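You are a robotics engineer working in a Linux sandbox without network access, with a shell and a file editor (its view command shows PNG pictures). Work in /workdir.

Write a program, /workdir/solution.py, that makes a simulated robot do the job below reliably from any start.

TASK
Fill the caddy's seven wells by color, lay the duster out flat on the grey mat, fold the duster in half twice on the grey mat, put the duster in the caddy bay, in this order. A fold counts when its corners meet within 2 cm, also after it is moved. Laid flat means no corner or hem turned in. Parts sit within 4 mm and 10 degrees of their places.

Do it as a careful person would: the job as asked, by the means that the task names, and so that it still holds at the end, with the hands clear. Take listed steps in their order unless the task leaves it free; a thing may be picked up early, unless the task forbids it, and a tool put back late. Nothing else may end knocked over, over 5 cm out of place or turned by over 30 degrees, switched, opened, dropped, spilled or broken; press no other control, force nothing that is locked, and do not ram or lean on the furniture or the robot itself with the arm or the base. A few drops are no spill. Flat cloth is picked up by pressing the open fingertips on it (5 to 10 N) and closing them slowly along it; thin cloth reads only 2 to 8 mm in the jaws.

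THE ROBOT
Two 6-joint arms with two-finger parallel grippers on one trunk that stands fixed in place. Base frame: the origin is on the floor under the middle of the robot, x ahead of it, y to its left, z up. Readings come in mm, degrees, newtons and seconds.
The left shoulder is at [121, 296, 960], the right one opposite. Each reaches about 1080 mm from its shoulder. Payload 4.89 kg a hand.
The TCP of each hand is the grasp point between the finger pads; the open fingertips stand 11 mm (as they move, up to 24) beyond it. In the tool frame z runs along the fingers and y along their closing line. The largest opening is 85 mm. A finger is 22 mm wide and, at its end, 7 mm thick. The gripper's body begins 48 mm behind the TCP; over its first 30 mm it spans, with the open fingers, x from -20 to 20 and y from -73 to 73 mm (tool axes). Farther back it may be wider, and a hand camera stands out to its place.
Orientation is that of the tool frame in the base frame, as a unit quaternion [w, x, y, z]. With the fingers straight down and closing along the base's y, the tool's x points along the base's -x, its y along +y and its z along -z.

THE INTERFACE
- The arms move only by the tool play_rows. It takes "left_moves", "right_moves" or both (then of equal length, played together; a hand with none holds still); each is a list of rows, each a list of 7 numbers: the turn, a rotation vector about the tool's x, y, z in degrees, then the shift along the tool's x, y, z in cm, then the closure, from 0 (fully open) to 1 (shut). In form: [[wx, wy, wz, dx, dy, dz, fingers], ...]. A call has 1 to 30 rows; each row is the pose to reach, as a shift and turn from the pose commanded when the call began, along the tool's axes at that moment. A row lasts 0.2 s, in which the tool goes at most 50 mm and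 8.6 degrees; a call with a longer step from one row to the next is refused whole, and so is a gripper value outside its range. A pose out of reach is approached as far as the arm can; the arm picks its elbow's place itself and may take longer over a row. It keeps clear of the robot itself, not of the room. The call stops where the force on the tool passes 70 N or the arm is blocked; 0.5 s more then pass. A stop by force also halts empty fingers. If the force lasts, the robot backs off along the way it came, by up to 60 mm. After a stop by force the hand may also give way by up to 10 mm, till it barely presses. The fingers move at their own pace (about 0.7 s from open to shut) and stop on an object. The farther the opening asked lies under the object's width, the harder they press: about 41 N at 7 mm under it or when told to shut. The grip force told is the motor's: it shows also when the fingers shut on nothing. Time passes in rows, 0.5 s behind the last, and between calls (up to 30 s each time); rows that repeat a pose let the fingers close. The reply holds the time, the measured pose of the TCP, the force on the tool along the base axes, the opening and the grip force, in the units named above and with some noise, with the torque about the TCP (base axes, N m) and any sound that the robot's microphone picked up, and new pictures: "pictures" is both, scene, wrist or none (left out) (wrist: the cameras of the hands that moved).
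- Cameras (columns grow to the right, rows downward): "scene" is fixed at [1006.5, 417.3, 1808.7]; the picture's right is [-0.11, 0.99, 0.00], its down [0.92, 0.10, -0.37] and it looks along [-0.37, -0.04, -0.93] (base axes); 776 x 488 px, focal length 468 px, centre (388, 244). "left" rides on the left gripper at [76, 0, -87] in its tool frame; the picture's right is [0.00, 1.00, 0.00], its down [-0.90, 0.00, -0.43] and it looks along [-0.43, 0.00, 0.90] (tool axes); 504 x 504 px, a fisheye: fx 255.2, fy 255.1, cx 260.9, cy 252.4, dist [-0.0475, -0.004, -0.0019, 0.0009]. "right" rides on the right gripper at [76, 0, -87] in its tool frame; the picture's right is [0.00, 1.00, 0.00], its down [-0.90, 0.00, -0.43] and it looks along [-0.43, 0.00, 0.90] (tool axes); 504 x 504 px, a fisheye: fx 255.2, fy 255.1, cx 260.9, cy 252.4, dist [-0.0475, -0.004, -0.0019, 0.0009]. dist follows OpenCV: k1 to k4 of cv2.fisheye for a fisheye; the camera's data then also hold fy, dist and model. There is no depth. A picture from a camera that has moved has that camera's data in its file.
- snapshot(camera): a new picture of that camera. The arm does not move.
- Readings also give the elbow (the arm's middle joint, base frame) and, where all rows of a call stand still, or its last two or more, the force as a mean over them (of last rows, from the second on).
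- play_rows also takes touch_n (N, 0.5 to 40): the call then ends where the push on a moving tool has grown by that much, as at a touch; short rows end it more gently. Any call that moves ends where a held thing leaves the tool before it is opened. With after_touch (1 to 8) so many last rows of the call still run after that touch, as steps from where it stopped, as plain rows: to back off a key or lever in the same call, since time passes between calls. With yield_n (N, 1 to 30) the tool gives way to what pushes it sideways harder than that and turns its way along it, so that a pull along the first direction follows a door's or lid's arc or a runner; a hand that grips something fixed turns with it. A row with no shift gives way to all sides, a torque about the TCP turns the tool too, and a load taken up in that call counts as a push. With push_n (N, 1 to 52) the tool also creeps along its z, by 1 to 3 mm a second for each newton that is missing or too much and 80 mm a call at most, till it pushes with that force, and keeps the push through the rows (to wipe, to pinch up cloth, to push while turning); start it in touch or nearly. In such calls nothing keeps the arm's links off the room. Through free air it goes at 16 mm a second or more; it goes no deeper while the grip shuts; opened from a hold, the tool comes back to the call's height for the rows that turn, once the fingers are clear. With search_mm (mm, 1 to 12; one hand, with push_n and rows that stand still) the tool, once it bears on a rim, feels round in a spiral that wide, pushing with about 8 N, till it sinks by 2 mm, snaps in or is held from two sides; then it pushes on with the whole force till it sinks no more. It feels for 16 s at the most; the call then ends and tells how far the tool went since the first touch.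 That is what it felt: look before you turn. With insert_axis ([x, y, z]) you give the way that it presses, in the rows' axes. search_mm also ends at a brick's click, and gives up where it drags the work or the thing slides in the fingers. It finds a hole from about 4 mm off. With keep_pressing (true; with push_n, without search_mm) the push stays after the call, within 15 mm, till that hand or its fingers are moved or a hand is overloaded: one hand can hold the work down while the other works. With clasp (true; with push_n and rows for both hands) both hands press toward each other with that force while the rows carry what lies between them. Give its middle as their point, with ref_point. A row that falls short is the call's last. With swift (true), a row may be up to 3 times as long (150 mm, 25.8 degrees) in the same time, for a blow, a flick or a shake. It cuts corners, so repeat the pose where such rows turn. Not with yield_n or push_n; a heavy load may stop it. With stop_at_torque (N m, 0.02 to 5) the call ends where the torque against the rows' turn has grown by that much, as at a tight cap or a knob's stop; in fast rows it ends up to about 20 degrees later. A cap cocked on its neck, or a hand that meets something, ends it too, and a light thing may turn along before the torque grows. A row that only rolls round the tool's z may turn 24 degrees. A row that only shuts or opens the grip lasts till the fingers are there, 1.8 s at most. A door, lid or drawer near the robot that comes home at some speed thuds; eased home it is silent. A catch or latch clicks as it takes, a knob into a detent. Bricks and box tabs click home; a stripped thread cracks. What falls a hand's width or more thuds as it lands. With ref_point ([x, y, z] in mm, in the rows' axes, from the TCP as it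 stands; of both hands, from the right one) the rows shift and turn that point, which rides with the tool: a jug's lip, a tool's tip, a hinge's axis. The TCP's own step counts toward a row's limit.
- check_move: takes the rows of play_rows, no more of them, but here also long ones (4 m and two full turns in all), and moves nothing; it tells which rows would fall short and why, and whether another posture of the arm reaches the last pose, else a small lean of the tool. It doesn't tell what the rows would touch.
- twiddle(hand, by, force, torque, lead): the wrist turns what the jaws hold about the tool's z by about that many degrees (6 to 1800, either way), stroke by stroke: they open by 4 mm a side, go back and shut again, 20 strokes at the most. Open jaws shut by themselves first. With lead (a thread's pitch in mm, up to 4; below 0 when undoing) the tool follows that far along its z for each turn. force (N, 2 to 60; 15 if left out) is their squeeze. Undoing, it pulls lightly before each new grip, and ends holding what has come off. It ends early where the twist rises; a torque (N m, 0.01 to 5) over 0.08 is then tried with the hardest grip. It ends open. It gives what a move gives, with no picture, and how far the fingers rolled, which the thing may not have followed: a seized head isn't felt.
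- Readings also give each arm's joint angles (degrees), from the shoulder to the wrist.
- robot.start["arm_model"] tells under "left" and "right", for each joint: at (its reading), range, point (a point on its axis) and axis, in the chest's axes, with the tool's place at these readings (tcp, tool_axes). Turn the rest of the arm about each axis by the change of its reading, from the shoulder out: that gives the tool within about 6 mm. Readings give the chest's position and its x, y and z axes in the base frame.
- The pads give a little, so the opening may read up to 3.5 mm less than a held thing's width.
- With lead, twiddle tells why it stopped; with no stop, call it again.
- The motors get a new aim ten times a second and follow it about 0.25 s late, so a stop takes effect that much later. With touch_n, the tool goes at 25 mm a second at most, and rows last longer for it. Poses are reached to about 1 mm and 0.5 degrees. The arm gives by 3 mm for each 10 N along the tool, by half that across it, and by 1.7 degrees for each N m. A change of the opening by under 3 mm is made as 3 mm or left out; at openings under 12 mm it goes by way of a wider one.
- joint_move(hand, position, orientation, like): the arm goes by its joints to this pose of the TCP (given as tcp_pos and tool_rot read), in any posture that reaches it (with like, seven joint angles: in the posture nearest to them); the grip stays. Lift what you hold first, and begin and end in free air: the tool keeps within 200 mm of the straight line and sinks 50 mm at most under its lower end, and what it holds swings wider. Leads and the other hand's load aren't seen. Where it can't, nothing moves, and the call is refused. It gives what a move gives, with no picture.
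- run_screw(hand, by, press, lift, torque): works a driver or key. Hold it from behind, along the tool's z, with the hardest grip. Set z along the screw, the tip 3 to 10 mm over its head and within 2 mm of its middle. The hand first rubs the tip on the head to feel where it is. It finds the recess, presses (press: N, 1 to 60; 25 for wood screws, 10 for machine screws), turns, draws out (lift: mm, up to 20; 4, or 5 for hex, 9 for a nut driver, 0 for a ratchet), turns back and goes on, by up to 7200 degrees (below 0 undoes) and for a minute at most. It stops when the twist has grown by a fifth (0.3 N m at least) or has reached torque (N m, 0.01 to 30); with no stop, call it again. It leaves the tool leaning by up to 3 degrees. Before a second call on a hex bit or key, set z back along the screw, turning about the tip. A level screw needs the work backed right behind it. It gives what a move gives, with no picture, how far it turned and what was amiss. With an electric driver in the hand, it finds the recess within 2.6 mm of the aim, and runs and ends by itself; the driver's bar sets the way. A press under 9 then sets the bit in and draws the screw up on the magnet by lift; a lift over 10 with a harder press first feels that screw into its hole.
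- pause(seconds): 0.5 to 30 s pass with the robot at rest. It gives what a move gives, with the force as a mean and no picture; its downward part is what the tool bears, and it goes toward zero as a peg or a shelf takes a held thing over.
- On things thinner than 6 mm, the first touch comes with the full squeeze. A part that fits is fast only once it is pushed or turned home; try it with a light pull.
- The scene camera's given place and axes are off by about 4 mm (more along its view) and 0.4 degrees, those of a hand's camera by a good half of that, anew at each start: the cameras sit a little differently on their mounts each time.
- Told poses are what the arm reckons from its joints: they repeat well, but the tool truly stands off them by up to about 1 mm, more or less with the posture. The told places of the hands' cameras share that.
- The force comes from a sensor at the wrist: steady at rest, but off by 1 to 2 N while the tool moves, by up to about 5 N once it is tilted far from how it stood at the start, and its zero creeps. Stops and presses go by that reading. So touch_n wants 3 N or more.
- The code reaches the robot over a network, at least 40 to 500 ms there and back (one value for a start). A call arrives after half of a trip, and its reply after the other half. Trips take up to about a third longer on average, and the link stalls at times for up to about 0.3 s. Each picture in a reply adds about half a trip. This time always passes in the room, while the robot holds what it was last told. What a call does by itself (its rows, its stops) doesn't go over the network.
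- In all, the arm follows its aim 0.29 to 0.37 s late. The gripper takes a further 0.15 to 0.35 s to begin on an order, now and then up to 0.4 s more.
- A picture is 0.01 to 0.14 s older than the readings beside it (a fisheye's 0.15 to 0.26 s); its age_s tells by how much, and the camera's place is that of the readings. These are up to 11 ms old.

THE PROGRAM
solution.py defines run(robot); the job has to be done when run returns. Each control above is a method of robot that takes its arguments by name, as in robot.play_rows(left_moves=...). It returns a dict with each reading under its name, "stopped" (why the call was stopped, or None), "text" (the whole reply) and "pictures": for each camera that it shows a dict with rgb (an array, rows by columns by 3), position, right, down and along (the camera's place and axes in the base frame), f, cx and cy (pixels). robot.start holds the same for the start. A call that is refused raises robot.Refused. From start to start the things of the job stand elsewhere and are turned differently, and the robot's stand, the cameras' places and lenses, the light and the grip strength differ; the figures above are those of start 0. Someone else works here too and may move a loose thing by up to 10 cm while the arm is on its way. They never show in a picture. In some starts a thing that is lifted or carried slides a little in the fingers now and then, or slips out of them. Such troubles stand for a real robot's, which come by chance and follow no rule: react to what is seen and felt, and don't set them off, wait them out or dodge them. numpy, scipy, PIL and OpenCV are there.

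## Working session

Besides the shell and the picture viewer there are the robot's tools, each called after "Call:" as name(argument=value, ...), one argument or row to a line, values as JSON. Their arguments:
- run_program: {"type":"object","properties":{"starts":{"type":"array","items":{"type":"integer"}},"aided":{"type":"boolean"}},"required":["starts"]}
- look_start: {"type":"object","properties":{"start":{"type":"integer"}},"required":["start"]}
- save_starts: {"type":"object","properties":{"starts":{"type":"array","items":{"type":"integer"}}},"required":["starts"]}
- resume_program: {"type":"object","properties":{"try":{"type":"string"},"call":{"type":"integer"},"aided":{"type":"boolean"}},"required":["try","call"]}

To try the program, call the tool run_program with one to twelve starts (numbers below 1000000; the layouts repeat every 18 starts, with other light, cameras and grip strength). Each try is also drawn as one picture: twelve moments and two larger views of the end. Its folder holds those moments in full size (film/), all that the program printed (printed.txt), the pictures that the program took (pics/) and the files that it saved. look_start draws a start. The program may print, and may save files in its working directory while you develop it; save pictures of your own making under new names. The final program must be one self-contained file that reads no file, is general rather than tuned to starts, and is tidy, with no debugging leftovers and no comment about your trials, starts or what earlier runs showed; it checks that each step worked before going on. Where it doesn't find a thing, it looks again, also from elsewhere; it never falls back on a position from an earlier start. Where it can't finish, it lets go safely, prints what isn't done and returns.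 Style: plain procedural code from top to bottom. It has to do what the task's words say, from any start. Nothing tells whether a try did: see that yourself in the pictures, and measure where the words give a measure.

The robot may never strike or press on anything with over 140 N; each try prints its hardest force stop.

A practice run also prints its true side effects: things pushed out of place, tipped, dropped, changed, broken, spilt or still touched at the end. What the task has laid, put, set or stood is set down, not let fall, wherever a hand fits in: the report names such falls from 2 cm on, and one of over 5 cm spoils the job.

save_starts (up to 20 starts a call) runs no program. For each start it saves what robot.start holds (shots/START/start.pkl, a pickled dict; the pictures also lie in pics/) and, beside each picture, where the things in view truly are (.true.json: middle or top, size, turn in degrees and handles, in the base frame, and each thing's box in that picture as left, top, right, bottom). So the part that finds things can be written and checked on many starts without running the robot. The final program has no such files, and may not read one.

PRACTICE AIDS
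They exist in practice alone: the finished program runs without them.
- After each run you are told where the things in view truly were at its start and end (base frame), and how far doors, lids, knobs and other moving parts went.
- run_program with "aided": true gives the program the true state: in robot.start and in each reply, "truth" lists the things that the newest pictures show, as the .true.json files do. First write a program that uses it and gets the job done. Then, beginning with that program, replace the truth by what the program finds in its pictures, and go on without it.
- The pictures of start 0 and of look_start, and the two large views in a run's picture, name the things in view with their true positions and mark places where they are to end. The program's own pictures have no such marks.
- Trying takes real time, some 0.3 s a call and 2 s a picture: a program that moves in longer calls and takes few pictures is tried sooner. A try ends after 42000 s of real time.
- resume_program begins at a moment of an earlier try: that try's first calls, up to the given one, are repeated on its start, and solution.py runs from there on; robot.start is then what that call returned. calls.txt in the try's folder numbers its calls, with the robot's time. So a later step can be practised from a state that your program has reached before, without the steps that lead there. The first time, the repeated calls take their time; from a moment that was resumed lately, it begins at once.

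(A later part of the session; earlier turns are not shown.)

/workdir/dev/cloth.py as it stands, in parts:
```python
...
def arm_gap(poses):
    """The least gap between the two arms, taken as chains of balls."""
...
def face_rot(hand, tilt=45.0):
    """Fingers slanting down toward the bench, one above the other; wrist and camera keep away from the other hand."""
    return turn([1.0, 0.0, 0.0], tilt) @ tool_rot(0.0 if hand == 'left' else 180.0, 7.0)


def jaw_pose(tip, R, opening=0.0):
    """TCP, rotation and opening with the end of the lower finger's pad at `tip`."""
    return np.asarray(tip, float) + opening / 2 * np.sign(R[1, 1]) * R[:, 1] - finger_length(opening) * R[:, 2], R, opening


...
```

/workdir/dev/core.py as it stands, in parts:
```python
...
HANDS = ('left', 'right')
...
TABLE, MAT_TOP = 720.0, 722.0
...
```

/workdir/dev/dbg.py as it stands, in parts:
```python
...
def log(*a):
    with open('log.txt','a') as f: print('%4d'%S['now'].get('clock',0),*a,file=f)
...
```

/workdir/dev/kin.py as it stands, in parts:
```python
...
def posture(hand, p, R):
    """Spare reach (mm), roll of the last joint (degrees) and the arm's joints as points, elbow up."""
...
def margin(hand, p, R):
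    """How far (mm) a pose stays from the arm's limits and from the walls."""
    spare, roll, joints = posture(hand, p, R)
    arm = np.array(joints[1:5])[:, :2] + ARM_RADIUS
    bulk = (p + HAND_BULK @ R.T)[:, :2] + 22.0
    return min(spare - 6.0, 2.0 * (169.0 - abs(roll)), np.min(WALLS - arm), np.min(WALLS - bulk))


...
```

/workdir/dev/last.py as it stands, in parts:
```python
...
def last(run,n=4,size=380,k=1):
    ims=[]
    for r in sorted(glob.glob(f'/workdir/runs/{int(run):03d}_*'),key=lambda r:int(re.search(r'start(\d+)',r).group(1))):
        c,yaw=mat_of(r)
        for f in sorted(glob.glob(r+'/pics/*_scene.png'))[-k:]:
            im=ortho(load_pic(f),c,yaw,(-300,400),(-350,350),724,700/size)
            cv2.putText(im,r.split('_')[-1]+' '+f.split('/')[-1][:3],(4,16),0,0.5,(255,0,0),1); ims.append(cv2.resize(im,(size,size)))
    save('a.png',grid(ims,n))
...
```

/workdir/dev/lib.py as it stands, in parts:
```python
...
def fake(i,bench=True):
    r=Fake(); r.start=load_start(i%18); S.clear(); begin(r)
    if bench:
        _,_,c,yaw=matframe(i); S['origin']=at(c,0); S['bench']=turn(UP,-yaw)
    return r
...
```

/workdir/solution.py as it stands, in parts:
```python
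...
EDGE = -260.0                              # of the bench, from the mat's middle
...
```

```bash
cd /workdir/dev; cat parts.py
```

```text
# ---------------------------------------------------------------- the caddy

POT, STICK = 19.5, 9.5                     # radii
PART_HEIGHT = {POT: 52.0, STICK: 50.0}
DECK, RIM, WELL_FLOOR = 740.0, 745.0, 726.0
WELLS = [(POT, np.array([x, 41.0])) for x in (-68.0, 0.0, 68.0)] + [(STICK, np.array([x, -23.0])) for x in (-75.0, -25.0, 25.0, 75.0)]
LABEL_GAP = {POT: 32.3, STICK: 23.0}       # from a well toward the bay
DECK_HALF = np.array([99.0, 68.0])
BAY_HALF = 93.0
BAY = np.array([0.0, -154.0])              # places on the caddy are told from the middle of its deck
LIFT = 64.0                                # carries a part over the others


def on_caddy(spot):
    centre, yaw = S['caddy']
    return centre + spot @ axes(yaw)


def over_caddy(places, spare=0.0):
    centre, yaw = S['caddy']
    local = (places - centre) @ axes(yaw).T
    return (abs(local[..., 0]) < DECK_HALF[0] + spare) & (local[..., 1] < DECK_HALF[1] + spare) & (local[..., 1] > BAY[1] - DECK_HALF[0] - spare)


def near_wells(spare):
    grid = plan_grid((0, 0), DECK_HALF, 2.5)
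    return np.any([dist(grid, spot) < radius + spare for radius, spot in WELLS], axis=0)


def find_caddy(pic, centre, half):
    """Score, middle and turn of the deck: by its empty wells at first, later by its labels and grain."""
    grid = plan_grid(centre, half, 2.5)
    pattern = S.get('deck', contrast(np.where(near_wells(0.5), 25.0, 120.0)[..., None], 5.0))
    field = contrast(colours(pic, grid, DECK), 5.0)
    yaw = best_match(field, grid, pattern, np.arange(0, 360, 5))[2]
    return best_match(field, grid, pattern, yaw + np.arange(-4, 5))


def sight_caddy(hand):
    """Finds the caddy with the hand's camera, looking round its last known place."""
    for shift in [(0.0, 0.0), (-60.0, 0.0), (0.0, 80.0), (0.0, -80.0), (-160.0, 0.0)]:
        spot = S['caddy'][0] + shift
        pic = look_from(hand, spot, 1000.0)
        score, centre, yaw = find_caddy(without_hand(pic), spot, (240.0, 240.0))
        log('sight_caddy', round(score, 2), centre, yaw) #DBG
        if score > 0.4:
            S['caddy'] = centre, yaw
            if dist(centre, spot) < 75.0:
                return pic
    raise Trouble('the caddy is not to be seen')


def read_caddy(hand):
    """Measures the empty deck, corrects the camera's place along its view by the deck's size, and reads the labels' colours."""
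    for attempt in range(6):
        pic = sight_caddy(hand)
        rings = [fit_ring(pic, on_caddy(spot), DECK, radius + 0.5, 5.0) for radius, spot in WELLS]
        good = [(ring[0], spot) for ring, (_, spot) in zip(rings, WELLS) if ring[2] > 0.65]
        if len(good) < 4:
            S['caddy'] = S['caddy'][0] + 30.0 * heading(120.0 * attempt), S['caddy'][1]
            continue
        seen, drawn = (np.array([complex(*g[k]) for g in good]) for k in (0, 1))
        scale, shift = np.polyfit(drawn, seen, 1)
        S['caddy'] = centre, yaw = np.array([shift.real, shift.imag]), np.degrees(np.angle(scale))
        too_high = (pic['position'][2] - DECK) * (1.0 - 1.0 / abs(scale))
        S['lens_shift'][hand][2] -= too_high / pic['along'][2]
        log('read_caddy', len(good), centre, round(yaw, 2), round(too_high, 1)) #DBG
        if abs(too_high) < 1.0:
            break
    else:
        raise Trouble('the wells are not to be made out')
    S['deck'] = contrast(colours(pic, plan_grid(centre, DECK_HALF, 2.5, yaw), DECK), 5.0) * ~near_wells(7.0)
    borders = plan_grid((0, 0), (18.0, 6.5), 0.5)[[0, 1, -2, -1]]
    S['labels'] = [tone(np.nanmedian(colours(pic, on_caddy(spot - [0.0, LABEL_GAP[radius]] + borders), DECK), axis=(0, 1))) for radius, spot in WELLS]
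    log('labels', (np.exp(S['labels']) - 25).round().astype(int).tolist()) #DBG


def label_gap(tones, k):
    return 1.5 * np.percentile(colour_gap(tones, S['labels'][k], 0.17), 35)


def matches(tones, k, allowance):
    """Whether some tones are those of well k's label rather than of another well of its size."""
    gaps = [label_gap(tones, j) if well[0] == WELLS[k][0] else np.inf for j, well in enumerate(WELLS)]
    log('  colour', k, np.round(gaps, 2)) #DBG
    return gaps[k] <= min(gaps) + allowance and gaps[k] < 0.6


def top_tones(pic, xy, z, radius):
    return np.nan_to_num(tone(colours(pic, plan_grid(xy, (radius / 2, radius / 2), 1.0), z)))


def unfilled_wells(hand):
    pic = sight_caddy(hand)
    return {k for k, (radius, spot) in enumerate(WELLS)
            if not matches(top_tones(pic, on_caddy(spot), WELL_FLOOR + PART_HEIGHT[radius], radius), k, 0.15)}


# ---------------------------------------------------------------- finding the parts

def outline(pic, centre, axis, radius):
    """Points just inside and just outside a part's outline, as the camera casts it on the level of its middle."""
    side = unit(np.cross(axis, [0.3, 0.5, 0.8]))
    ring = radius * heading(np.arange(0.0, 360.0, 15.0)).T @ [side, np.cross(axis, side)]
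    rays = centre - pic['position'] + np.concatenate([ring + axis * PART_HEIGHT[radius] / 2, ring - axis * PART_HEIGHT[radius] / 2])
    cast = rays[:, :2] / rays[:, 2:] * (centre - pic['position'])[2] + (pic['position'] - centre)[:2]
    hull = cv2.convexHull(np.float32(cast))[:, 0]
    hull = np.vstack([hull, hull[:1]])
    run = np.r_[0.0, np.cumsum(dist(hull[1:], hull[:-1]))]
    points = np.column_stack([np.interp(np.arange(32) / 32 * run[-1], run, c) for c in hull.T])
    outward = (np.roll(points, -1, 0) - np.roll(points, 1, 0))[:, ::-1] * [1.0, -1.0]
    outward /= np.linalg.norm(outward, axis=1, keepdims=True)
    return np.concatenate([points - 3.0 * outward, points + 2.2 * outward, 0.4 * points[::2]])


def outline_fit(pic, spots, z, axis, radius):
    """How well a part's outline follows edges of the picture at each of some close places, and the tones inside it."""
    seen = tone(colours(pic, spots[:, None] + outline(pic, at(spots.mean(0), z), axis, radius), z))
    inner, outer = seen[:, :32], seen[:, 32:64]
    along = sum(np.minimum(colour_gap(side, np.roll(side, 1, 1)), colour_gap(side, np.roll(side, -1, 1))) for side in (inner, outer))
    edges = np.nan_to_num(np.maximum(colour_gap(inner, outer) - along, 0.0))
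    return np.tanh(edges / 0.12).mean(1), np.nan_to_num(np.concatenate([inner, seen[:, 64:]], 1))


def find_parts(pic, centre, half, radius, lying, before=None):
    """Likely parts of one size in a stretch of the bench: fit, place, tones and the bearing of a lying one.
    What looks the same in an earlier picture counts for less."""
    z = TABLE + (radius if lying else PART_HEIGHT[radius] / 2)
    axis = lambda yaw: at(heading(yaw), 0.0) if lying else UP
    found = []
    for tile in plan_grid(centre, half, 39.0).reshape(-1, 2):
        spots = plan_grid(tile, (18.0, 18.0), 3.0).reshape(-1, 2)
        for yaw in range(0, 180, 15) if lying else [0]:
            fit = outline_fit(pic, spots, z, axis(yaw), radius)[0]
            found.append((fit.max(), spots[fit.argmax()], yaw))
    parts = []
    for rough, spot, yaw in sorted(found, key=lambda f: -f[0]):
        if rough > 0.4 and (spot < WALLS - radius + 8.0).all() and all(dist(spot, part[1]) > 1.5 * radius for part in parts):
            spots = plan_grid(spot, (4.0, 4.0), 1.0).reshape(-1, 2)
            fits = [(*outline_fit(pic, spots, z, axis(a), radius), a) for a in (yaw + np.arange(-10, 11, 2.5) if lying else [0])]
            fit, own, yaw = max(fits, key=lambda f: f[0].max())
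            best = fit.argmax()
            stale = before is not None and np.median(abs(outline_fit(before, spots, z, axis(yaw), radius)[1] - own)[best].max(1)) < 0.1
            parts.append((float(fit[best]) - 0.4 * stale, spots[best], own[best], yaw))
    return parts


def place_parts(pic, spot, wanted, before, duds):
    """The likeliest place of each wanted part in a picture of the bench, and whether it has fallen over."""
    taken = [on_caddy(well) for k, (_, well) in enumerate(WELLS) if k not in wanted]
    seen = []
    for radius in {WELLS[k][0] for k in wanted}:
        seen += [(radius, False, *part) for part in find_parts(pic, spot, (280.0, 240.0), radius, False) if not over_caddy(part[1])]
        if before:
            seen += [(radius, True, fit - 0.05 - 0.2 * over_caddy(xy), xy, own, yaw)
                     for fit, xy, own, yaw in find_parts(pic, spot, (240.0, 200.0), radius, True, before) if all(dist(xy, t) > 22.0 for t in taken)]
    cost = np.array([[label_gap(own, k) - fit if radius == WELLS[k][0] and all(j != k or dist(xy, dud) > 20.0 for j, dud in duds) else 9.0
                      for radius, _, fit, xy, own, _ in seen] + [-0.25] * len(wanted) for k in wanted])
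    log('survey', len(seen), [(wanted[i], '|_'[seen[j][1]], seen[j][3].round().astype(int).tolist(), round(cost[i, j], 2), round(min([c for c, s in zip(cost[i], seen) if dist(s[3], seen[j][3]) > 30] + [0]), 2)) for i, j in zip(*linear_sum_assignment(cost)) if j < len(seen)]) #DBG
    return {wanted[i]: (seen[j][3], seen[j][1]) for i, j in zip(*linear_sum_assignment(cost)) if j < len(seen)}


def see_part(pic, k, xy):
    """Part k from close above: its place and, if it lies on its side, its bearing. None if it isn't there."""
    radius = WELLS[k][0]
    top = TABLE + PART_HEIGHT[radius]
    spots = plan_grid(xy, (14.0, 14.0), 1.0).reshape(-1, 2)
    middle, size, clear = fit_ring(pic, spots[outline_fit(pic, spots, (TABLE + top) / 2, UP, radius)[0].argmax()], top, radius - 0.4, 2.5)
    log(' close', middle, round(size, 1), round(clear, 2)) #DBG
    stands = clear > 0.55 and abs(size - radius + 0.4) < 1.3 and matches(top_tones(pic, middle, top, radius), k, 0.05)
    if not (stands and clear > 0.75):
        for fit, place, own, yaw in sorted(find_parts(pic, xy, (0.0, 0.0), radius, True), key=lambda part: -part[0]):
            log(' lying', round(fit, 2), place, yaw) #DBG
            if fit > 0.6 + 0.2 * over_caddy(place) and matches(own, k, 0.1):
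                return place, yaw
    return (middle, None) if stands else None


# ---------------------------------------------------------------- handling the parts

def holding_pose(xy, top, R):
    """The TCP's place where the pads hold an upright part just under its top."""
    return at(xy, top - 8.0) - 10.0 * R[:, 2]


def finger_room(xy, yaw, half_width, others):
    """Least gap between the opened fingers at a part and its neighbours."""
    gap = 99.0
    for spot, size in others:
        along, across = axes(yaw) @ (spot - xy)
        gap = min(gap, np.hypot(along - np.clip(along, -24.0, 12.0), max(abs(abs(across) - half_width - 13.0) - 5.0, 0.0)) - size)
    return gap


def grip_cost(free, gap):
    return max(0.0, 20.0 - free) + 100 * (free < 0) + 3 * max(0.0, 8.0 - gap) + 50 * (gap < 1)


def plan_carry(hand, k, xy, others, tilts=(35.0, 27.0, 43.0), sides=(True, False)):
    """Headings of the tool at the part and at its well, and the tilt that it keeps between them."""
    radius, well = WELLS[k][0], on_caddy(WELLS[k][1])
    plans = []
    for tilt in tilts:
        best = {}
        for at_well, spot in enumerate((xy, well)):
            for yaw in np.arange(0.0, 360.0, 6.0):
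                R = reach_rot(yaw, tilt)
                p = holding_pose(spot, TABLE + PART_HEIGHT[radius], R)
                roll = posture(hand, p, R)[1]
                free = min(margin(hand, p + shift, R) for shift in (0.0 * UP, LIFT * UP - at_well * at(3 * radius * heading(yaw), 0.0)))
                cost = abs(abs(roll) - 140.0) / 10 + grip_cost(free, 99.0 if at_well else finger_room(xy, yaw, radius, others))
                best[at_well, roll > 0] = min(best.get((at_well, roll > 0), (np.inf, 0.0)), (cost, yaw))
        plans += [(best[0, side][0] + best[1, side][0] + abs(tilt - 35.0) / 2 + 6 * (not side), best[0, side][1], best[1, side][1], tilt) for side in sides]
    log(' plan', k, np.round(min(plans), 1)) #DBG
    return min(plans)[1:]


def holds(hand, size):
    return abs(width(hand) - size) < 5.0


def set_down(hand, p, R, opening):
    """Lowers what the hand holds till it bears, lets go and rises."""
    move(hand, (at(p, pose(hand)[0][2]), R), (p + 22.0 * UP, R), speed=120.0)
    move(hand, (p - 6.0 * UP, R, None, 8), touch_n=4.0)
    move(hand, (None, None, opening, 4))
    move(hand, (p + LIFT * UP, R), speed=110.0)


def pick_part(hand, radius, xy, R):
    """Grips the standing part under the hand and lifts it over the others."""
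    p = holding_pose(xy, TABLE + PART_HEIGHT[radius], R)
    move(hand, (p + 34.0 * UP, R, 2 * radius + 16.0))
    if move(hand, (p, R), touch_n=6.0):
        move(hand, (None, None, 0.0))
        if not holds(hand, 2 * radius):
            move(hand, (None, None, width(hand) + 12.0))
    move(hand, (p + LIFT * UP, R), speed=110.0)
    return S['opening'][hand] == 0.0 and holds(hand, 2 * radius)


def sight_well(hand, k, yaw, R):
    """Brings the held part up to well k and measures the well's middle; None if it isn't where it was."""
    radius, spot = WELLS[k]
    travel(hand, holding_pose(on_caddy(spot) - (10.0 + 2.6 * radius) * heading(yaw), TABLE + PART_HEIGHT[radius], R) + LIFT * UP, R, speed=160.0)
    if not holds(hand, 2 * radius):
        return None
    well, size, clear = fit_ring(look(hand), on_caddy(spot), DECK, radius + 0.4, 5.0)
    log(' well', well - on_caddy(spot), round(size, 2), round(clear, 2)) #DBG
    if clear < 0.65 or abs(size - radius - 0.3) > 1.0:
        return None
    S['caddy'] = well - spot @ axes(S['caddy'][1]), S['caddy'][1]
    return well


def seat_part(hand, radius, well, yaw, R):
    """Lowers the held part into a well, trying round the aim where it meets the rim."""
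    for shift in [(0.0, 0.0)] + [r * heading(yaw + a) for r in (1.2, 2.4) for a in (0, 180, 60, 240, 120, 300)]:
        p = holding_pose(well + shift, TABLE + PART_HEIGHT[radius], R)
        move(hand, (at(p, pose(hand)[0][2]), R), (at(p, min(pose(hand)[0][2], p[2] + RIM - TABLE + 12.0)), R), (None, None, None, 2), speed=120.0)
        if not holds(hand, 2 * radius):
            return False
        move(hand, (p + 2.0 * UP, R, None, 10), touch_n=4.0)
        foot = pose(hand)[0][2] - p[2] + TABLE
        log(' peck', np.round(shift, 1), round(foot, 1), width(hand)) #DBG
        if foot < RIM - 7.0 and holds(hand, 2 * radius):
            move(hand, (None, None, 2 * radius + 14.0, 3))
            move(hand, (p + LIFT * UP, R), speed=110.0)
            return True
        move(hand, (pose(hand)[0] + 6.0 * UP, R))
    move(hand, (p + LIFT * UP, R), speed=110.0)
    return False


def lying_pose(xy, level, R, opening):
    """The TCP's place with the lowest corner of the pads just above the bench under a lying part."""
    corner = finger_length(opening) * R[:, 2] - 11.0 * np.clip(2.0 * R[2, 0], -1.0, 1.0) * R[:, 0]
    return at(xy - corner[:2], level + 1.5 - finger_length(opening) * R[2, 2] + 11.0 * abs(R[2, 0]))


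def grip_lying(hand, xy, R, size, spare):
    """Feels down to whatever a lying part rests on, grips the part and lifts it."""
    p = lying_pose(xy, TABLE, R, size)
    travel(hand, p + 75.0 * UP, R, size + spare)
    move(hand, (p + 50.0 * UP, R))
    move(hand, (p - 8.0 * UP, R, None, 12), touch_n=4.0)
    move(hand, (pose(hand)[0] + 3.0 * UP, R))
    move(hand, (None, None, 0.0))
    move(hand, (pose(hand)[0] + 60.0 * UP, R), speed=100.0)
    return holds(hand, size)


def lid_end(pic, xy, yaw):
    """+1 if a lying pot's lid, which is wider than its body, points along `yaw`, else -1."""
    widths = []
    for end in (1.0, -1.0):
        grid = plan_grid(xy + 20.0 * end * heading(yaw), (2.5, POT + 5.0), 0.25, yaw)
        profile = np.nan_to_num(np.sqrt(colours(pic, grid, MAT_TOP + POT))).mean(1)
        edge = np.linalg.norm(profile[6:] - profile[:-6], axis=1)
        widths.append(len(edge) - 40 + edge[-40:].argmax() - edge[:40].argmax())
    log(' lid', np.array(widths) / 4) #DBG
    return 1.0 if widths[0] >= widths[1] else -1.0


def plan_lying_grip(hand, radius, xy, yaw, others):
    """Turn from the part's bearing, tilt and width of a grip that fits beside the neighbours: across the part or by its ends."""
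    if not over_caddy(xy):
        rim = plan_grid(on_caddy(BAY * 0.6), (100.0, 160.0), 10.0, S['caddy'][1])
        others = others + [(spot, 2.0) for spot in np.concatenate([rim[0], rim[-1], rim[:, 0], rim[:, -1]]) if dist(spot, xy) < 90.0]
    grips = []
    for square in (0.0, 90.0, 180.0, 270.0):
        size = PART_HEIGHT[radius] if square % 180 else 2 * radius
        for askew in (0.0, 12.0, -12.0, 22.0, -22.0):
            gap = finger_room(xy, yaw + square + askew, size / 2 + abs(askew) / 4, others)
            for tilt in np.arange(-24.0, 43.0, 6.0):
                R = reach_rot(yaw + square + askew, tilt)
                p = lying_pose(xy, TABLE, R, size)
                free = min(margin(hand, p, R), margin(hand, p + 75.0 * UP, R))
                grips.append((grip_cost(free, gap) + abs(tilt) / 4 + abs(askew) / 2 + size / 8, square, askew, tilt, size))
    log(' lying grip', np.round(min(grips), 1)) #DBG
    return min(grips)[1:]


def stand_up(hand, k, xy, yaw, top_end, others):
    """Takes a fallen part to the mat and stands it up there; tells its place, or None if the fingers lost it."""
    radius = WELLS[k][0]
    square, askew, tilt, size = plan_lying_grip(hand, radius, xy, yaw, others)
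    if not grip_lying(hand, xy, reach_rot(yaw + square + askew, tilt), size, 14.0 + abs(askew) / 2):
        return None
    spot = np.clip(shoulder(hand)[:2], -MAT_HALF + 130.0, MAT_HALF - 130.0)
    across = bearing(spot - shoulder(hand)[:2]) - 100.0
    roll = posture(hand, *pose(hand))[1]
    turns = [(a, reach_rot(a + square, tilt)) for a in (across, across + 180.0)]
    laid, R = min(turns, key=lambda t: abs(posture(hand, at(spot, 800.0), t[1])[1] - roll) + 999 * (margin(hand, at(spot, 800.0), t[1]) < 0))
    p = lying_pose(spot, MAT_TOP, R, size)
    travel(hand, at(p, max(pose(hand)[0][2], p[2] + 60.0)), R, speed=160.0)
    if not holds(hand, size):
        return None
    set_down(hand, p, R, size + 14.0)

    pic = look_from(hand, spot, 900.0, 85.0)
    seen = see_part(pic, k, spot)
    if seen is None or seen[1] is None:
        return None
    xy, yaw = seen
    top_end = lid_end(pic, xy, yaw) if radius == POT else top_end * np.sign(heading(yaw) @ heading(laid))
    down = yaw + 90.0 + 90.0 * top_end
    R = reach_rot(down, 45.0)
    if not grip_lying(hand, xy - 4.0 * heading(down), R, 2 * radius, 14.0):
        return None
    middle = R.T @ (at(xy, MAT_TOP + radius + 60.0) - pose(hand)[0])
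    R = reach_rot(down, -45.0)
    move(hand, (at(xy, MAT_TOP + PART_HEIGHT[radius] / 2 + 45.0) - R @ middle, R, None, 14))
    if not holds(hand, 2 * radius):
        return None
    set_down(hand, at(xy, MAT_TOP + PART_HEIGHT[radius] / 2) - R @ middle, R, 2 * radius + 20.0)
    return xy


def carry_to_well(hand, k, xy, R, well_yaw, tilt):
    """Takes a standing part to its well and seats it; where that fails, the hand ends empty."""
    radius = WELLS[k][0]
    if not pick_part(hand, radius, xy, R):
        return False
    if dbg_drop(hand, k): return False #DBG
    for _ in range(3):
        well = sight_well(hand, k, well_yaw, reach_rot(well_yaw, tilt))
        if well is not None or not holds(hand, 2 * radius):
            break
        sight_caddy(hand)
        well_yaw = plan_carry(hand, k, xy, [], [tilt], [posture(hand, *pose(hand))[1] > 0])[1]
    if well is not None and seat_part(hand, radius, well, well_yaw, reach_rot(well_yaw, tilt)):
        return True
    if holds(hand, 2 * radius):
        travel(hand, holding_pose(xy, TABLE + PART_HEIGHT[radius], R) + LIFT * UP, R, speed=160.0)
        set_down(hand, holding_pose(xy, TABLE + PART_HEIGHT[radius], R), R, 2 * radius + 16.0)
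    return False


def fill_wells(hand):
    true_up(hand, look_from(hand, S['caddy'][0], 1000.0, 0.0))
    read_caddy(hand)
    wanted, places, duds, fell_from, before = set(range(len(WELLS))), {}, [], {}, None
    between = (S['caddy'][0] + [MAT_HALF[0] - 60.0, MAT_HALF[1] + 60.0]) / 2
    views = [between + shift for shift in [(0, 0), (0, 0), (0, -200), (-220, -200), (120, 40), (-200, 0), (160, -220), (0, 60)] * 2]
    view = 0
    for _ in range(70):
        if not places:
            wanted = wanted or unfilled_wells(hand)
            if not wanted or view == len(views):
                break
            pic = without_hand(look_from(hand, views[view], 1090.0, 0.0))
            places = place_parts(pic, views[view], sorted(wanted), before, duds)
            before, view, duds = before or pic, view + 1, duds if places else []
            continue
        k = min(places, key=lambda j: dist(places[j][0], shoulder(hand)) + 999 * places[j][1] * (1 - 2 * over_caddy(places[j][0])))
        radius, xy = WELLS[k][0], places.pop(k)[0]
        others = [(spot, 25.0 if fallen else WELLS[j][0]) for j, (spot, fallen) in places.items()]
        pick_yaw, well_yaw, tilt = plan_carry(hand, k, xy, others)
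        R = reach_rot(pick_yaw, tilt)
        travel(hand, holding_pose(xy, TABLE + PART_HEIGHT[radius], R) + LIFT * UP, R, 2 * radius + 36.0)
        seen = see_part(look(hand), k, xy)
        if seen is None:
            duds.append((k, xy))
            continue
        xy, lying = seen
        if lying is None:
            dbg_part(xy, R) #DBG
            fell_from[k] = xy
            if carry_to_well(hand, k, xy, R, well_yaw, tilt):
                wanted.remove(k)
                view = 1
                continue
        else:
            stood = stand_up(hand, k, xy, lying, np.sign(heading(lying) @ (xy - fell_from.get(k, xy)) + 1e-6), others)
            if stood is not None:
                places[k] = stood, False
                dbg_parts() #DBG
                continue
        duds = [(k, xy)] if lying is not None else []
        places, view = {}, 1
        log('LOST', k, pose(hand)[0], width(hand)); dbg_parts() #DBG
    if wanted:
        raise Trouble('%d of the wells are not filled' % len(wanted))
```

```bash
cd /workdir/dev; cat t34.py; python3 t26.py 152; python3 t34.py 152 173 174 177 179; cat lib.py
```

```text
# t34.py RUN starts: ortho views of the close looks (flat, strip, packet, bay)
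from lib import *
import pickle
from PIL import Image
rows=[]
for s in sys.argv[2:]:
    d='/workdir/runs/%s_start%s/'%(sys.argv[1],s); fake(int(s))
    fs=[f for f in pics(d) if abs(load_pic(f)['position'][2]-1100)<6 or abs(load_pic(f)['position'][2]-965)<4]
    ims=[]
    for f in fs:
        p=without_hand(bpic(f)); r=duster_outline(p)
        if r is None or share(r)<.2 or (r[:,0].mean()>220 and r[:,0].mean()<400): continue
        h=max(np.ptp(r,axis=0))/2+15
        g=plan_grid((r.max(0)+r.min(0))/2,(h,h),2*h/299)[::-1]
        im=cv2.resize(np.nan_to_num(colours(p,g,725.)).astype(np.uint8),(300,300)); cv2.putText(im,s,(2,14),0,.5,(255,0,0),1); ims.append(im)
    ims=ims[:4]
    rows.append(np.vstack(ims+[ims[0]*0]*(4-len(ims))))
Image.fromarray(np.hstack(rows)).save('/workdir/my/a.png')

174 b25.0 over [17. 20.] far 17 est +7 | t0 -2 lat -16 pairs [ 2. 10.] [36. 14.] a38 seen0.5 | s6.4 t +8 lat -0 a40
175 b28.0 over [21. 21.] far 6 est -1 | t0 +18 lat +2 pairs [2. 6.] [4. 1.] a21 seen1.0 | s3.7 t +4 lat -1 a18
176 b25.0 over [22. 17.] far 14 est +3 | t0 -5 lat -5 pairs [ 6. 10.] [18. 20.] a28 seen-0.5 | s6.5 seen-4.0 | s7.2 seen-7.5 | s5.8
177 b25.0 over [22. 16.] far 6 est -3 | t0 +1 lat +4 pairs [19. 22.] [6. 6.] a30 seen3.0 | s4.8 t -11 lat +0 a28
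178 b28.0 over [23. 16.] far 5 est -5 | t0 +10 lat -1 pairs [1. 0.] [3. 0.] a13 seen-1.0 | s7.1 t +2 lat +2 a10
179 b25.0 over [22. 20.] far 7 est -6 | t0 +12 lat +6 pairs [10. 10.] [5. 3.] a21 seen-1.5 | s6.7 t +10 lat +13 a26
180 b25.0 over [19. 23.] far 10 est -4 | t0 +15 lat +2 pairs [8. 5.] [5. 1.] a19 seen2.5 | s4.4 t +4 lat -4 a7
181 b25.0 over [25. 20.] far 7 est -5 | t0 +14 lat +7 pairs [13.  8.] [1. 1.] a23 seen2.0 | s3.6 t +0 lat +2 a14
182 b25.0 over [17. 19.] far 20 est -4 | t0 +7 lat -6 pairs [1. 3.] [8. 3.] a12 seen0.5 | s7.9 t +3 lat -4 a7
184 b28.0 over [23. 21.] far 8 est -2 | t0 +10 lat +1 pairs [3. 4.] [1. 1.] a12 seen0.5 | s10.4 seen-2.5 | s9.9 seen-6.0 | s10.4
185 b25.0 over [20. 17.] far 12 est +0 | t0 +9 lat -2 pairs [1. 1.] [3. 1.] a12 seen1.0 | s2.9 t +2 lat -4 a9
import sys,glob,re
sys.path.insert(0,'/workdir/dev')
from util import load_start,truth,load_pic,ortho,save,grid
for _f in ('core','kin','see','parts','cloth'): exec(open('/workdir/dev/%s.py'%_f).read())
np.set_printoptions(precision=2,suppress=True,linewidth=170)
def matframe(i):
    m=[x for x in truth(i%18) if x['name']=='grey mat'][0]; c=np.array(m['top'][:2]); E=np.array([heading(m['yaw']),heading(m['yaw']+90)])
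    return (lambda x,y: c+np.array([x,y])@E),(lambda p:E@(np.array(p[:2])-c)),c,m['yaw']
def pics(run,kind='wrist'):
    fs=sorted(glob.glob(run+'/pics/*.png'),key=lambda f:int(f.split('/')[-1].split('_')[0]))
    return [f for f in fs if ('scene' in f)==(kind=='scene') and not f.split('/')[-1].startswith('000')]
class Fake: pass
def fake(i,bench=True):
    r=Fake(); r.start=load_start(i%18); S.clear(); begin(r)
    if bench:
        _,_,c,yaw=matframe(i); S['origin']=at(c,0); S['bench']=turn(UP,-yaw)
    return r
def bpic(f): return placed(load_pic(f))
def log(*a): print(*a)
np.set_printoptions(legacy='1.25')Traceback (most recent call last):
  File "/workdir/dev/t34.py", line 17, in <module>
    rows.append(np.vstack(ims+[ims[0]*0]*(4-len(ims))))
                               ~~~^^^
IndexError: list index out of range
```

View /workdir/my/a.png

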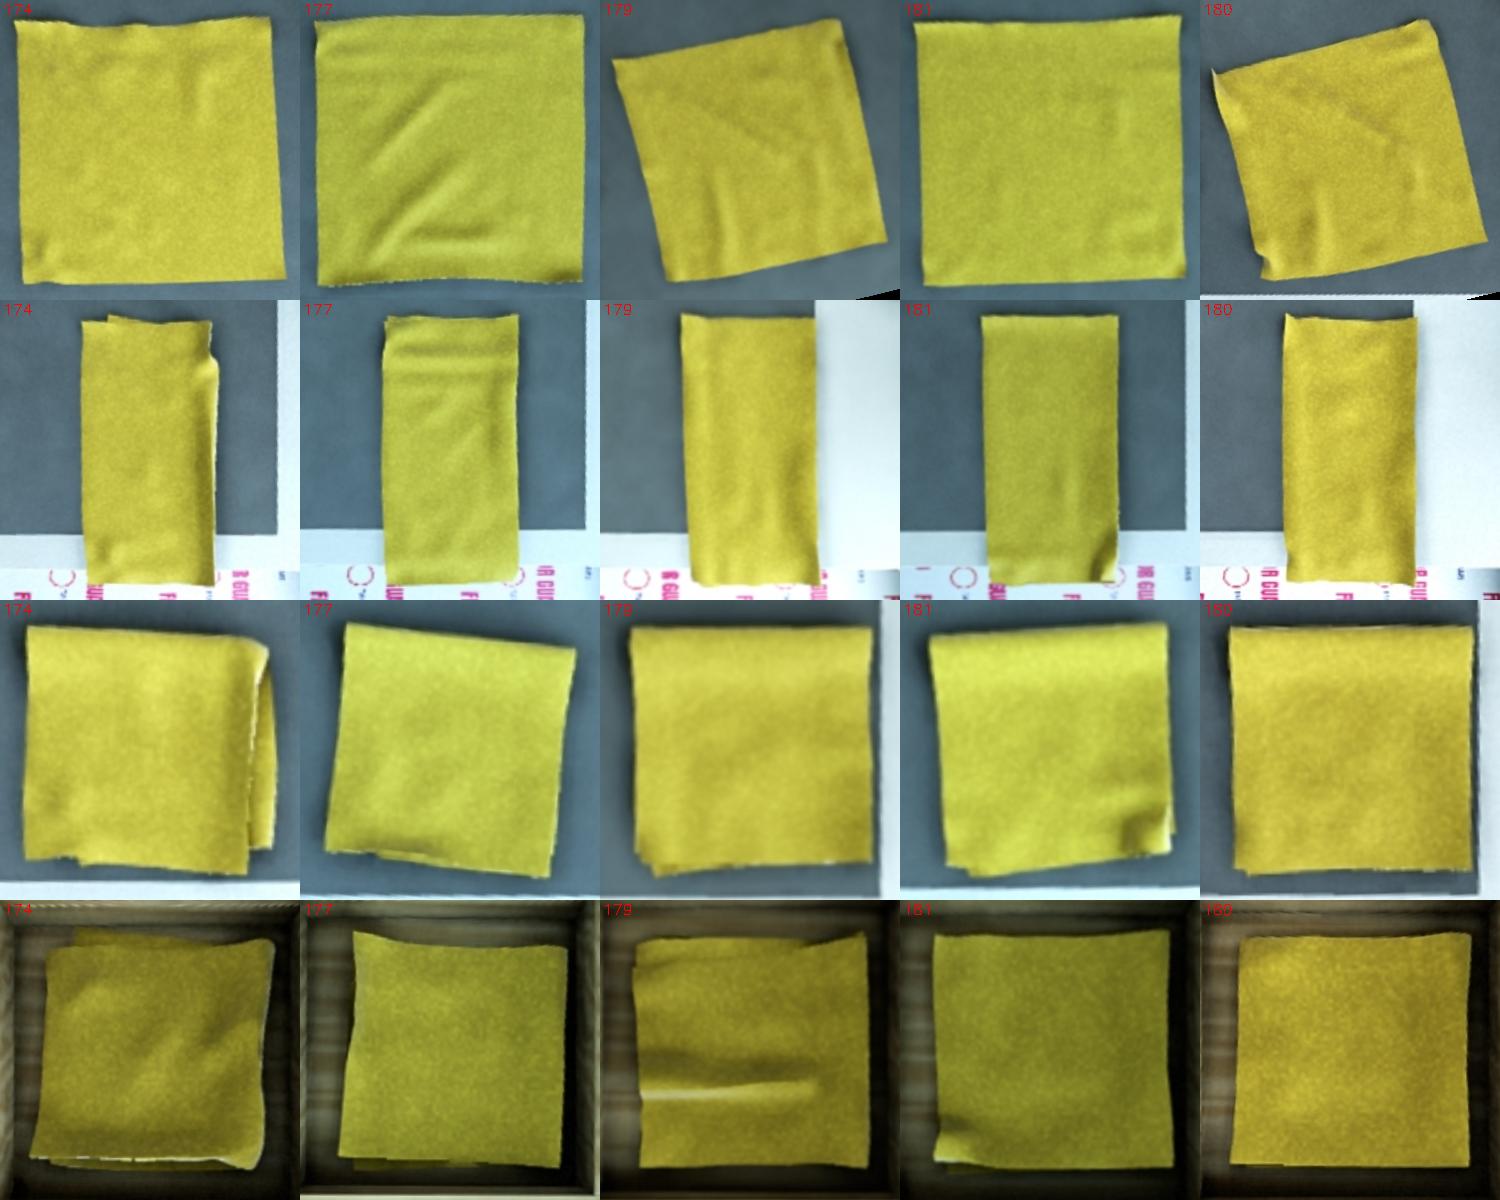

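```bash
cd /workdir; for d in runs/145_* runs/152_*; do echo "$(basename $d) $(grep -h '# faces' $d/log.txt | cut -c6-) $(grep -h 'TRUE gripped' $d/log.txt | cut -c18-90) $(grep -h 'TRUE laid' $d/log.txt | cut -c15-80)"; done; python3 dev/t26.py 145
```

```text
145_start162 # faces [3.6, 2.1]  (68,-280,20) (76,-264,3) (58,19,4) (52,5,7) top 20.0 open 0.5 pairs 24 a  (45,-193,28) (53,-177,11) (47,-193,1) (40,-184,1) top 31.0 open 0
145_start163 # faces [2.4, 2.4]  (-20,12,8) (-19,15,1) (-13,-275,16) (-15,-274,16) top 17.0 open 0.52 pai  (-19,-195,1) (-18,-196,4) (-16,-196,23) (-18,-195,23) top 24.0 op
145_start164 # faces [2.9, 1.9]  (61,-273,12) (64,-277,19) (54,11,13) (59,16,1) top 19.0 open 0.5 pairs 1  (47,-185,20) (50,-191,26) (42,-186,1) (53,-192,1) top 28.0 open 0
145_start165 # faces [2.4, 2.0]  (-21,12,1) (-6,-277,17) (-14,-275,17) (-12,9,2) top 17.0 open 0.48 pairs  (-12,-194,5) (-3,-191,23) (-11,-189,23) (-11,-193,2) top 23.0 ope
145_start166 # faces [2.4, 2.4]  (76,-282,21) (74,-280,21) (56,7,9) (57,7,1) top 21.0 open 0.49 pairs 8 a  (46,-186,29) (44,-186,29) (37,-183,1) (41,-181,2) top 30.0 open 0
145_start167 # faces [2.7, 2.1]  (66,-273,14) (56,17,4) (55,9,5) (67,-278,21) top 21.0 open 0.5 pairs 8 a  (40,-182,21) (48,-192,4) (41,-182,3) (41,-188,27) top 29.0 open 0
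145_start168 # faces [2.1, 2.1]  (-26,12,7) (-19,14,7) (-13,-275,15) (-16,-276,17) top 17.0 open 0.5 pair  (-28,-190,1) (-21,-192,1) (-22,-185,22) (-25,-186,24) top 24.0 op
145_start169 # faces [2.4, 2.1]  (-26,15,12) (-22,14,1) (-15,-276,15) (-17,-274,14) top 15.0 open 0.51 pa  (-39,-197,1) (-33,-195,5) (-33,-193,22) (-35,-192,21) top 22.0 op
145_start170 # faces [2.9, 2.2]  (60,-272,11) (68,-275,15) (52,9,6) (60,19,2) top 15.0 open 0.5 pairs 12   (46,-189,19) (54,-193,23) (50,-186,4) (57,-196,5) top 32.0 open 0
145_start171 # faces [3.0, 1.9]  (-16,-276,16) (-8,-265,5) (-22,18,1) (-21,9,12) top 16.0 open 0.49 pairs  (-19,-193,23) (-11,-182,12) (-16,-197,5) (-18,-193,0) top 23.0 op
145_start172 # faces [2.3, 2.3]  (-11,15,13) (-14,-273,12) (-10,-274,13) (-7,17,1) top 15.0 open 0.51 pai  (-9,-194,1) (-10,-179,21) (-6,-181,22) (-5,-192,7) top 23.0 open 
145_start173 # faces [1.7, 2.0]  (63,-271,11) (64,-264,-2) (66,29,4) (80,21,12) top 25.0 open 0.5 pairs 1  (63,-179,19) (190,-88,2) (124,-215,1) (71,-196,1) top 26.0 open 0
152_start174 # faces [2.0, 2.9]  (-23,12,6) (5,23,7) (-14,-269,8) (-15,-276,16) top 26.0 open 0.51 pairs   (-28,-194,1) (8,-206,3) (-24,-189,17) (-25,-195,24) top 28.0 open
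152_start175 # faces [2.3, 2.1]  (73,-282,22) (75,-279,20) (55,7,9) (58,5,6) top 22.0 open 0.48 pairs 4 a  (57,-198,30) (59,-195,28) (50,-190,1) (55,-188,2) top 31.0 open 0
152_start176 # faces [2.5, 2.5]  (-16,-277,19) (-21,10,10) (-12,18,1) (-10,-267,8) top 20.0 open 0.5 pair  (-38,-186,25) (-40,-180,1) (-21,-199,10) (-31,-176,14) top 30.0 o
152_start177 # faces [2.9, 2.5]  (-16,-281,20) (-3,-260,-2) (-23,11,2) (-25,1,6) top 21.0 open 0.5 pairs   (-39,-188,28) (-26,-167,7) (-37,-182,3) (-43,-175,1) top 31.0 ope
152_start178 # faces [2.4, 2.4]  (-21,5,9) (-19,6,1) (-8,-279,18) (-9,-277,17) top 18.0 open 0.5 pairs 8   (-24,-192,2) (-20,-194,5) (-18,-199,27) (-20,-197,25) top 27.0 op
152_start179 # faces [1.9, 1.9]  (78,-280,21) (66,-274,16) (55,10,13) (58,4,6) top 21.0 open 0.49 pairs 1  (61,-200,28) (49,-194,23) (46,-190,1) (51,-188,2) top 28.0 open 0
152_start180 # faces [2.3, 2.9]  (69,-279,20) (60,-275,17) (57,12,9) (61,9,1) top 20.0 open 0.5 pairs 10   (56,-197,27) (47,-194,24) (47,-190,1) (52,-189,2) top 27.0 open 0
152_start181 # faces [1.9, 2.9]  (-4,-278,19) (-16,-277,19) (-19,7,12) (-19,8,1) top 23.0 open 0.49 pairs  (10,-201,26) (-3,-200,26) (-3,-193,1) (-1,-193,4) top 28.0 open 0
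152_start182 # faces [2.3, 2.0]  (59,-274,13) (58,-273,14) (56,21,6) (60,19,2) top 14.0 open 0.49 pairs 5  (43,-191,21) (41,-190,21) (43,-186,1) (52,-189,3) top 23.0 open 0
152_start183   
152_start184 # faces [2.4, 2.4]  (74,-280,19) (68,-279,19) (57,7,2) (58,9,1) top 19.0 open 0.51 pairs 6 a  (52,-194,27) (46,-192,26) (47,-186,3) (47,-187,4) top 27.0 open 0
152_start185 # faces [1.9, 2.4]  (64,-277,19) (53,10,7) (57,14,1) (66,-276,18) top 19.0 open 0.49 pairs 7  (41,-191,26) (41,-188,3) (44,-188,5) (44,-191,24) top 26.0 open 0

162 b8.0 over [22. 18.] far 12 est -4 | t0 -2 lat +3 pairs [11. 11.] [7. 8.] a15 | s3.3 t -8 lat -2 a16
163 b8.0 over [17. 20.] far 13 est -3 | t0 +6 lat -0 pairs [2. 2.] [1. 1.] a8 | s3.6 t +5 lat -2 a9
164 b3.0 over [20. 21.] far 13 est -7 | t0 +0 lat -2 pairs [2. 1.] [11.  6.] a12 | s4.0 t +4 lat +10 a19
165 b3.0 over [18. 17.] far 10 est -3 | t0 +0 lat +2 pairs [8. 2.] [1. 1.] a10 | s3.2 | s2.0 | s1.6
166 b8.0 over [23. 21.] far 7 est +0 | t0 +9 lat +0 pairs [3. 4.] [4. 2.] a12 | s3.5 t +2 lat -1 a7
167 b3.0 over [19. 15.] far 13 est -5 | t0 +1 lat -8 pairs [1. 3.] [7. 9.] a12 | s6.3 | s1.7 | s1.7
168 b3.0 over [15. 20.] far 13 est -2 | t0 -0 lat -2 pairs [4. 0.] [6. 2.] a8 | s2.7 t +5 lat +4 a10
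169 b3.0 over [16. 17.] far 14 est -6 | t0 +1 lat -0 pairs [3. 6.] [6. 2.] a6 | s3.5 | s2.1 | s2.1
170 b8.0 over [15. 17.] far 14 est -7 | t0 -0 lat -6 pairs [6. 1.] [7. 9.] a15 | s7.2 | s1.4 | s1.4
171 b3.0 over [15. 14.] far 13 est -6 | t0 -8 lat -1 pairs [12. 10.] [2. 4.] a16 | s6.3 | s2.2 | s1.9
172 b3.0 over [19. 18.] far 16 est +3 | t0 -5 lat -2 pairs [4. 3.] [3. 3.] a10 | s2.1 | s2.1 | s2.1
173 b3.0 over [ 9. 12.] far 25 est +14 | t0 -66 lat +28 pairs [129. 102.] [53. 19.] a164 | s7.3
```

```bash
cd /workdir; cat > dev/t36.py <<'E'
# near corners before and after the face grip
import sys,glob,re,numpy as np
def C(l): return np.array([[int(v) for v in m] for m in re.findall(r'\((-?\d+),(-?\d+),(-?\d+)\)',l)],int)
for run in sys.argv[1:]:
  for f in sorted(glob.glob('/workdir/runs/%s_start*/log.txt'%run)):
    s=re.search(r'start(\d+)',f)[1]; last=None; b=''
    for l in open(f):
        if '# bench' in l: b=l.split('bench')[1].strip()
        if 'TRUE survey' in l and '(' in l: last=C(l)
        if 'TRUE gripped' in l and '(' in l:
            c=C(l); k=np.argsort(c[:,1])[:2]; k=k[np.argsort(-c[k,2])]
            print(s,'DH'[int(s)%18 not in(0,2,4,5,8,11,13,17)],'before',(last[k,1:]+[260,2]).tolist(),'gripped',(c[k,1:]+[260,2]).tolist(),'TUCK' if np.linalg.norm(c[k[0],1:]-c[k[1],1:])>10 else '',b)
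E
python3 dev/t36.py 145 152
```

```text
162 D before [[-16, 6], [2, 1]] gripped [[-20, 22], [-4, 5]] TUCK [-0.7 -0.8] 0.49
163 H before [[-17, -10], [-17, -2]] gripped [[-15, 18], [-14, 18]]  [ 2.3 -0.1] 0.11
164 D before [[-7, -9], [-9, -13]] gripped [[-17, 21], [-13, 14]]  [ 2.8 -0.1] 0.1
165 H before [[-17, -1], [-11, 15]] gripped [[-17, 19], [-15, 19]]  [ 1.6 -1. ] 0.21
166 D before [[-22, -16], [-20, -7]] gripped [[-22, 23], [-20, 23]]  [ 0.9 -0.6] 0.24
167 D before [[-18, 3], [-16, -1]] gripped [[-18, 23], [-13, 16]]  [-2.3  0.3] -0.04
168 H before [[-14, -7], [-14, -7]] gripped [[-16, 19], [-15, 17]]  [ 2.3 -1. ] 0.38
169 H before [[-15, -9], [-12, -3]] gripped [[-16, 17], [-14, 16]]  [0.5 0.3] -0.16
170 D before [[-13, 5], [-11, 7]] gripped [[-15, 17], [-12, 13]]  [-3.   0.8] 0.06
171 H before [[-13, 11], [-4, 5]] gripped [[-16, 18], [-5, 7]] TUCK [-0.3  0.8] -0.24
172 H before [[-16, 3], [-5, 5]] gripped [[-14, 15], [-13, 14]]  [0.9 1.2] -0.39
173 D before [[-9, 4], [-3, 1]] gripped [[-11, 13], [-4, 0]] TUCK [-0.4  2.1] -0.41
174 H before [[-16, 0], [-9, -1]] gripped [[-16, 18], [-9, 10]] TUCK [-3.1  0.8] -0.25
175 D before [[-23, -11], [-18, 0]] gripped [[-22, 24], [-19, 22]]  [1.4 0.5] -0.09
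176 H before [[-17, 8], [-11, 3]] gripped [[-17, 21], [-7, 10]] TUCK [ 0.6 -0. ] -0.04
177 H before [[-22, -4], [-9, -15]] gripped [[-21, 22], [0, 0]] TUCK [-0.6 -0.6] 0.13
178 H before [[-13, -14], [-14, -3]] gripped [[-19, 20], [-17, 19]]  [ 1.1 -0.7] 0.37
179 D before [[-21, -12], [-12, -3]] gripped [[-20, 23], [-14, 18]]  [2.9 1.3] -0.23
180 D before [[-17, -12], [-14, 1]] gripped [[-19, 22], [-15, 19]]  [0.5 0.5] 0.07
181 H before [[-21, -10], [-17, 5]] gripped [[-18, 21], [-17, 21]]  [ 2.8 -0.2] -0.04
182 D before [[-10, 0], [-9, -13]] gripped [[-13, 16], [-14, 15]]  [-0.1  2.1] -0.53
184 D before [[-16, -13], [-16, 0]] gripped [[-20, 21], [-19, 21]]  [-1.6  1.1] -0.21
185 D before [[-18, 4], [-18, -1]] gripped [[-17, 21], [-16, 20]]  [-2.8  1.4] -0.33
```

```bash
cd /workdir/dev; cat > t37.py <<'E'
from lib import *
for st,xs in((0,(65,185)),(1,(-10,110)),(9,(-10,110)),(6,(-10,110))):
    fake(st)
    for tilt in (45,55,62,70):
        P={h:jaw_pose([x,EDGE-out,TABLE+z],face_rot(h,tilt),85.)[:2] for h,x in zip(HANDS,xs) for out,z in[(40,-36)]}
        Q={h:jaw_pose([x,EDGE-out,TABLE+z],face_rot(h,tilt),0.)[:2] for h,x in zip(HANDS,xs) for out,z in[(3,5)]}
        print(st,tilt,[(round(margin(h,*P[h])),round(margin(h,*Q[h])),round(posture(h,*P[h])[1]),np.round(posture(h,*P[h])[2][3]),np.round(posture(h,*P[h])[2][4])) for h in HANDS],round(arm_gap(P)),round(arm_gap(Q)))
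E
python3 t37.py
```

```text
0 45 [(257, 258, -40, array([ -41., -487.,  839.]), array([  34., -447.,  891.])), (153, 153, 92, array([ 212., -518.,  821.]), array([ 216., -447.,  891.]))] 49 53
0 55 [(258, 256, -40, array([ -42., -510.,  804.]), array([  34., -481.,  863.])), (154, 154, 92, array([ 212., -539.,  781.]), array([ 216., -481.,  863.]))] 49 53
0 62 [(255, 252, -42, array([ -40., -525.,  776.]), array([  34., -501.,  839.])), (155, 154, 92, array([ 213., -549.,  751.]), array([ 216., -502.,  839.]))] 49 53
0 70 [(246, 240, -46, array([ -35., -538.,  739.]), array([  34., -521.,  810.])), (155, 155, 91, array([ 214., -556.,  716.]), array([ 216., -521.,  810.]))] 21 37
1 45 [(206, 206, -66, array([ -81., -508.,  823.]), array([ -41., -447.,  891.])), (197, 197, 70, array([ 174., -511.,  822.]), array([ 141., -447.,  891.]))] 49 53
1 55 [(201, 201, -68, array([ -77., -531.,  784.]), array([ -41., -481.,  863.])), (193, 193, 72, array([ 171., -533.,  783.]), array([ 141., -481.,  863.]))] 49 53
1 62 [(196, 195, -71, array([ -73., -543.,  754.]), array([ -41., -502.,  839.])), (189, 188, 75, array([ 167., -544.,  753.]), array([ 141., -502.,  839.]))] 46 53
1 70 [(187, 186, -75, array([ -66., -551.,  718.]), array([ -41., -521.,  810.])), (182, 181, 78, array([ 161., -552.,  717.]), array([ 141., -521.,  810.]))] 14 26
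9 45 [(227, 228, -55, array([ -97., -501.,  828.]), array([ -41., -447.,  891.])), (164, 163, 87, array([ 146., -518.,  820.]), array([ 141., -447.,  891.]))] 49 53
9 55 [(220, 220, -59, array([ -92., -525.,  789.]), array([ -41., -481.,  863.])), (163, 163, 87, array([ 145., -538.,  781.]), array([ 141., -481.,  863.]))] 49 53
9 62 [(212, 212, -63, array([ -86., -538.,  758.]), array([ -41., -502.,  839.])), (162, 162, 88, array([ 145., -548.,  751.]), array([ 141., -502.,  839.]))] 49 53
9 70 [(201, 200, -69, array([ -77., -549.,  721.]), array([ -41., -521.,  810.])), (162, 161, 88, array([ 144., -555.,  716.]), array([ 141., -521.,  810.]))] 49 53
6 45 [(214, 214, -62, array([ -87., -506.,  825.]), array([ -41., -447.,  891.])), (187, 187, 75, array([ 166., -514.,  821.]), array([ 141., -447.,  891.]))] 49 53
6 55 [(208, 208, -65, array([ -83., -529.,  786.]), array([ -41., -481.,  863.])), (184, 184, 77, array([ 163., -535.,  781.]), array([ 141., -481.,  863.]))] 49 53
6 62 [(202, 201, -68, array([ -78., -541.,  755.]), array([ -41., -502.,  839.])), (181, 180, 78, array([ 161., -545.,  752.]), array([ 141., -502.,  839.]))] 49 53
6 70 [(192, 191, -73, array([ -70., -550.,  719.]), array([ -41., -521.,  810.])), (176, 175, 81, array([ 156., -553.,  716.]), array([ 141., -521.,  810.]))] 49 53
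```

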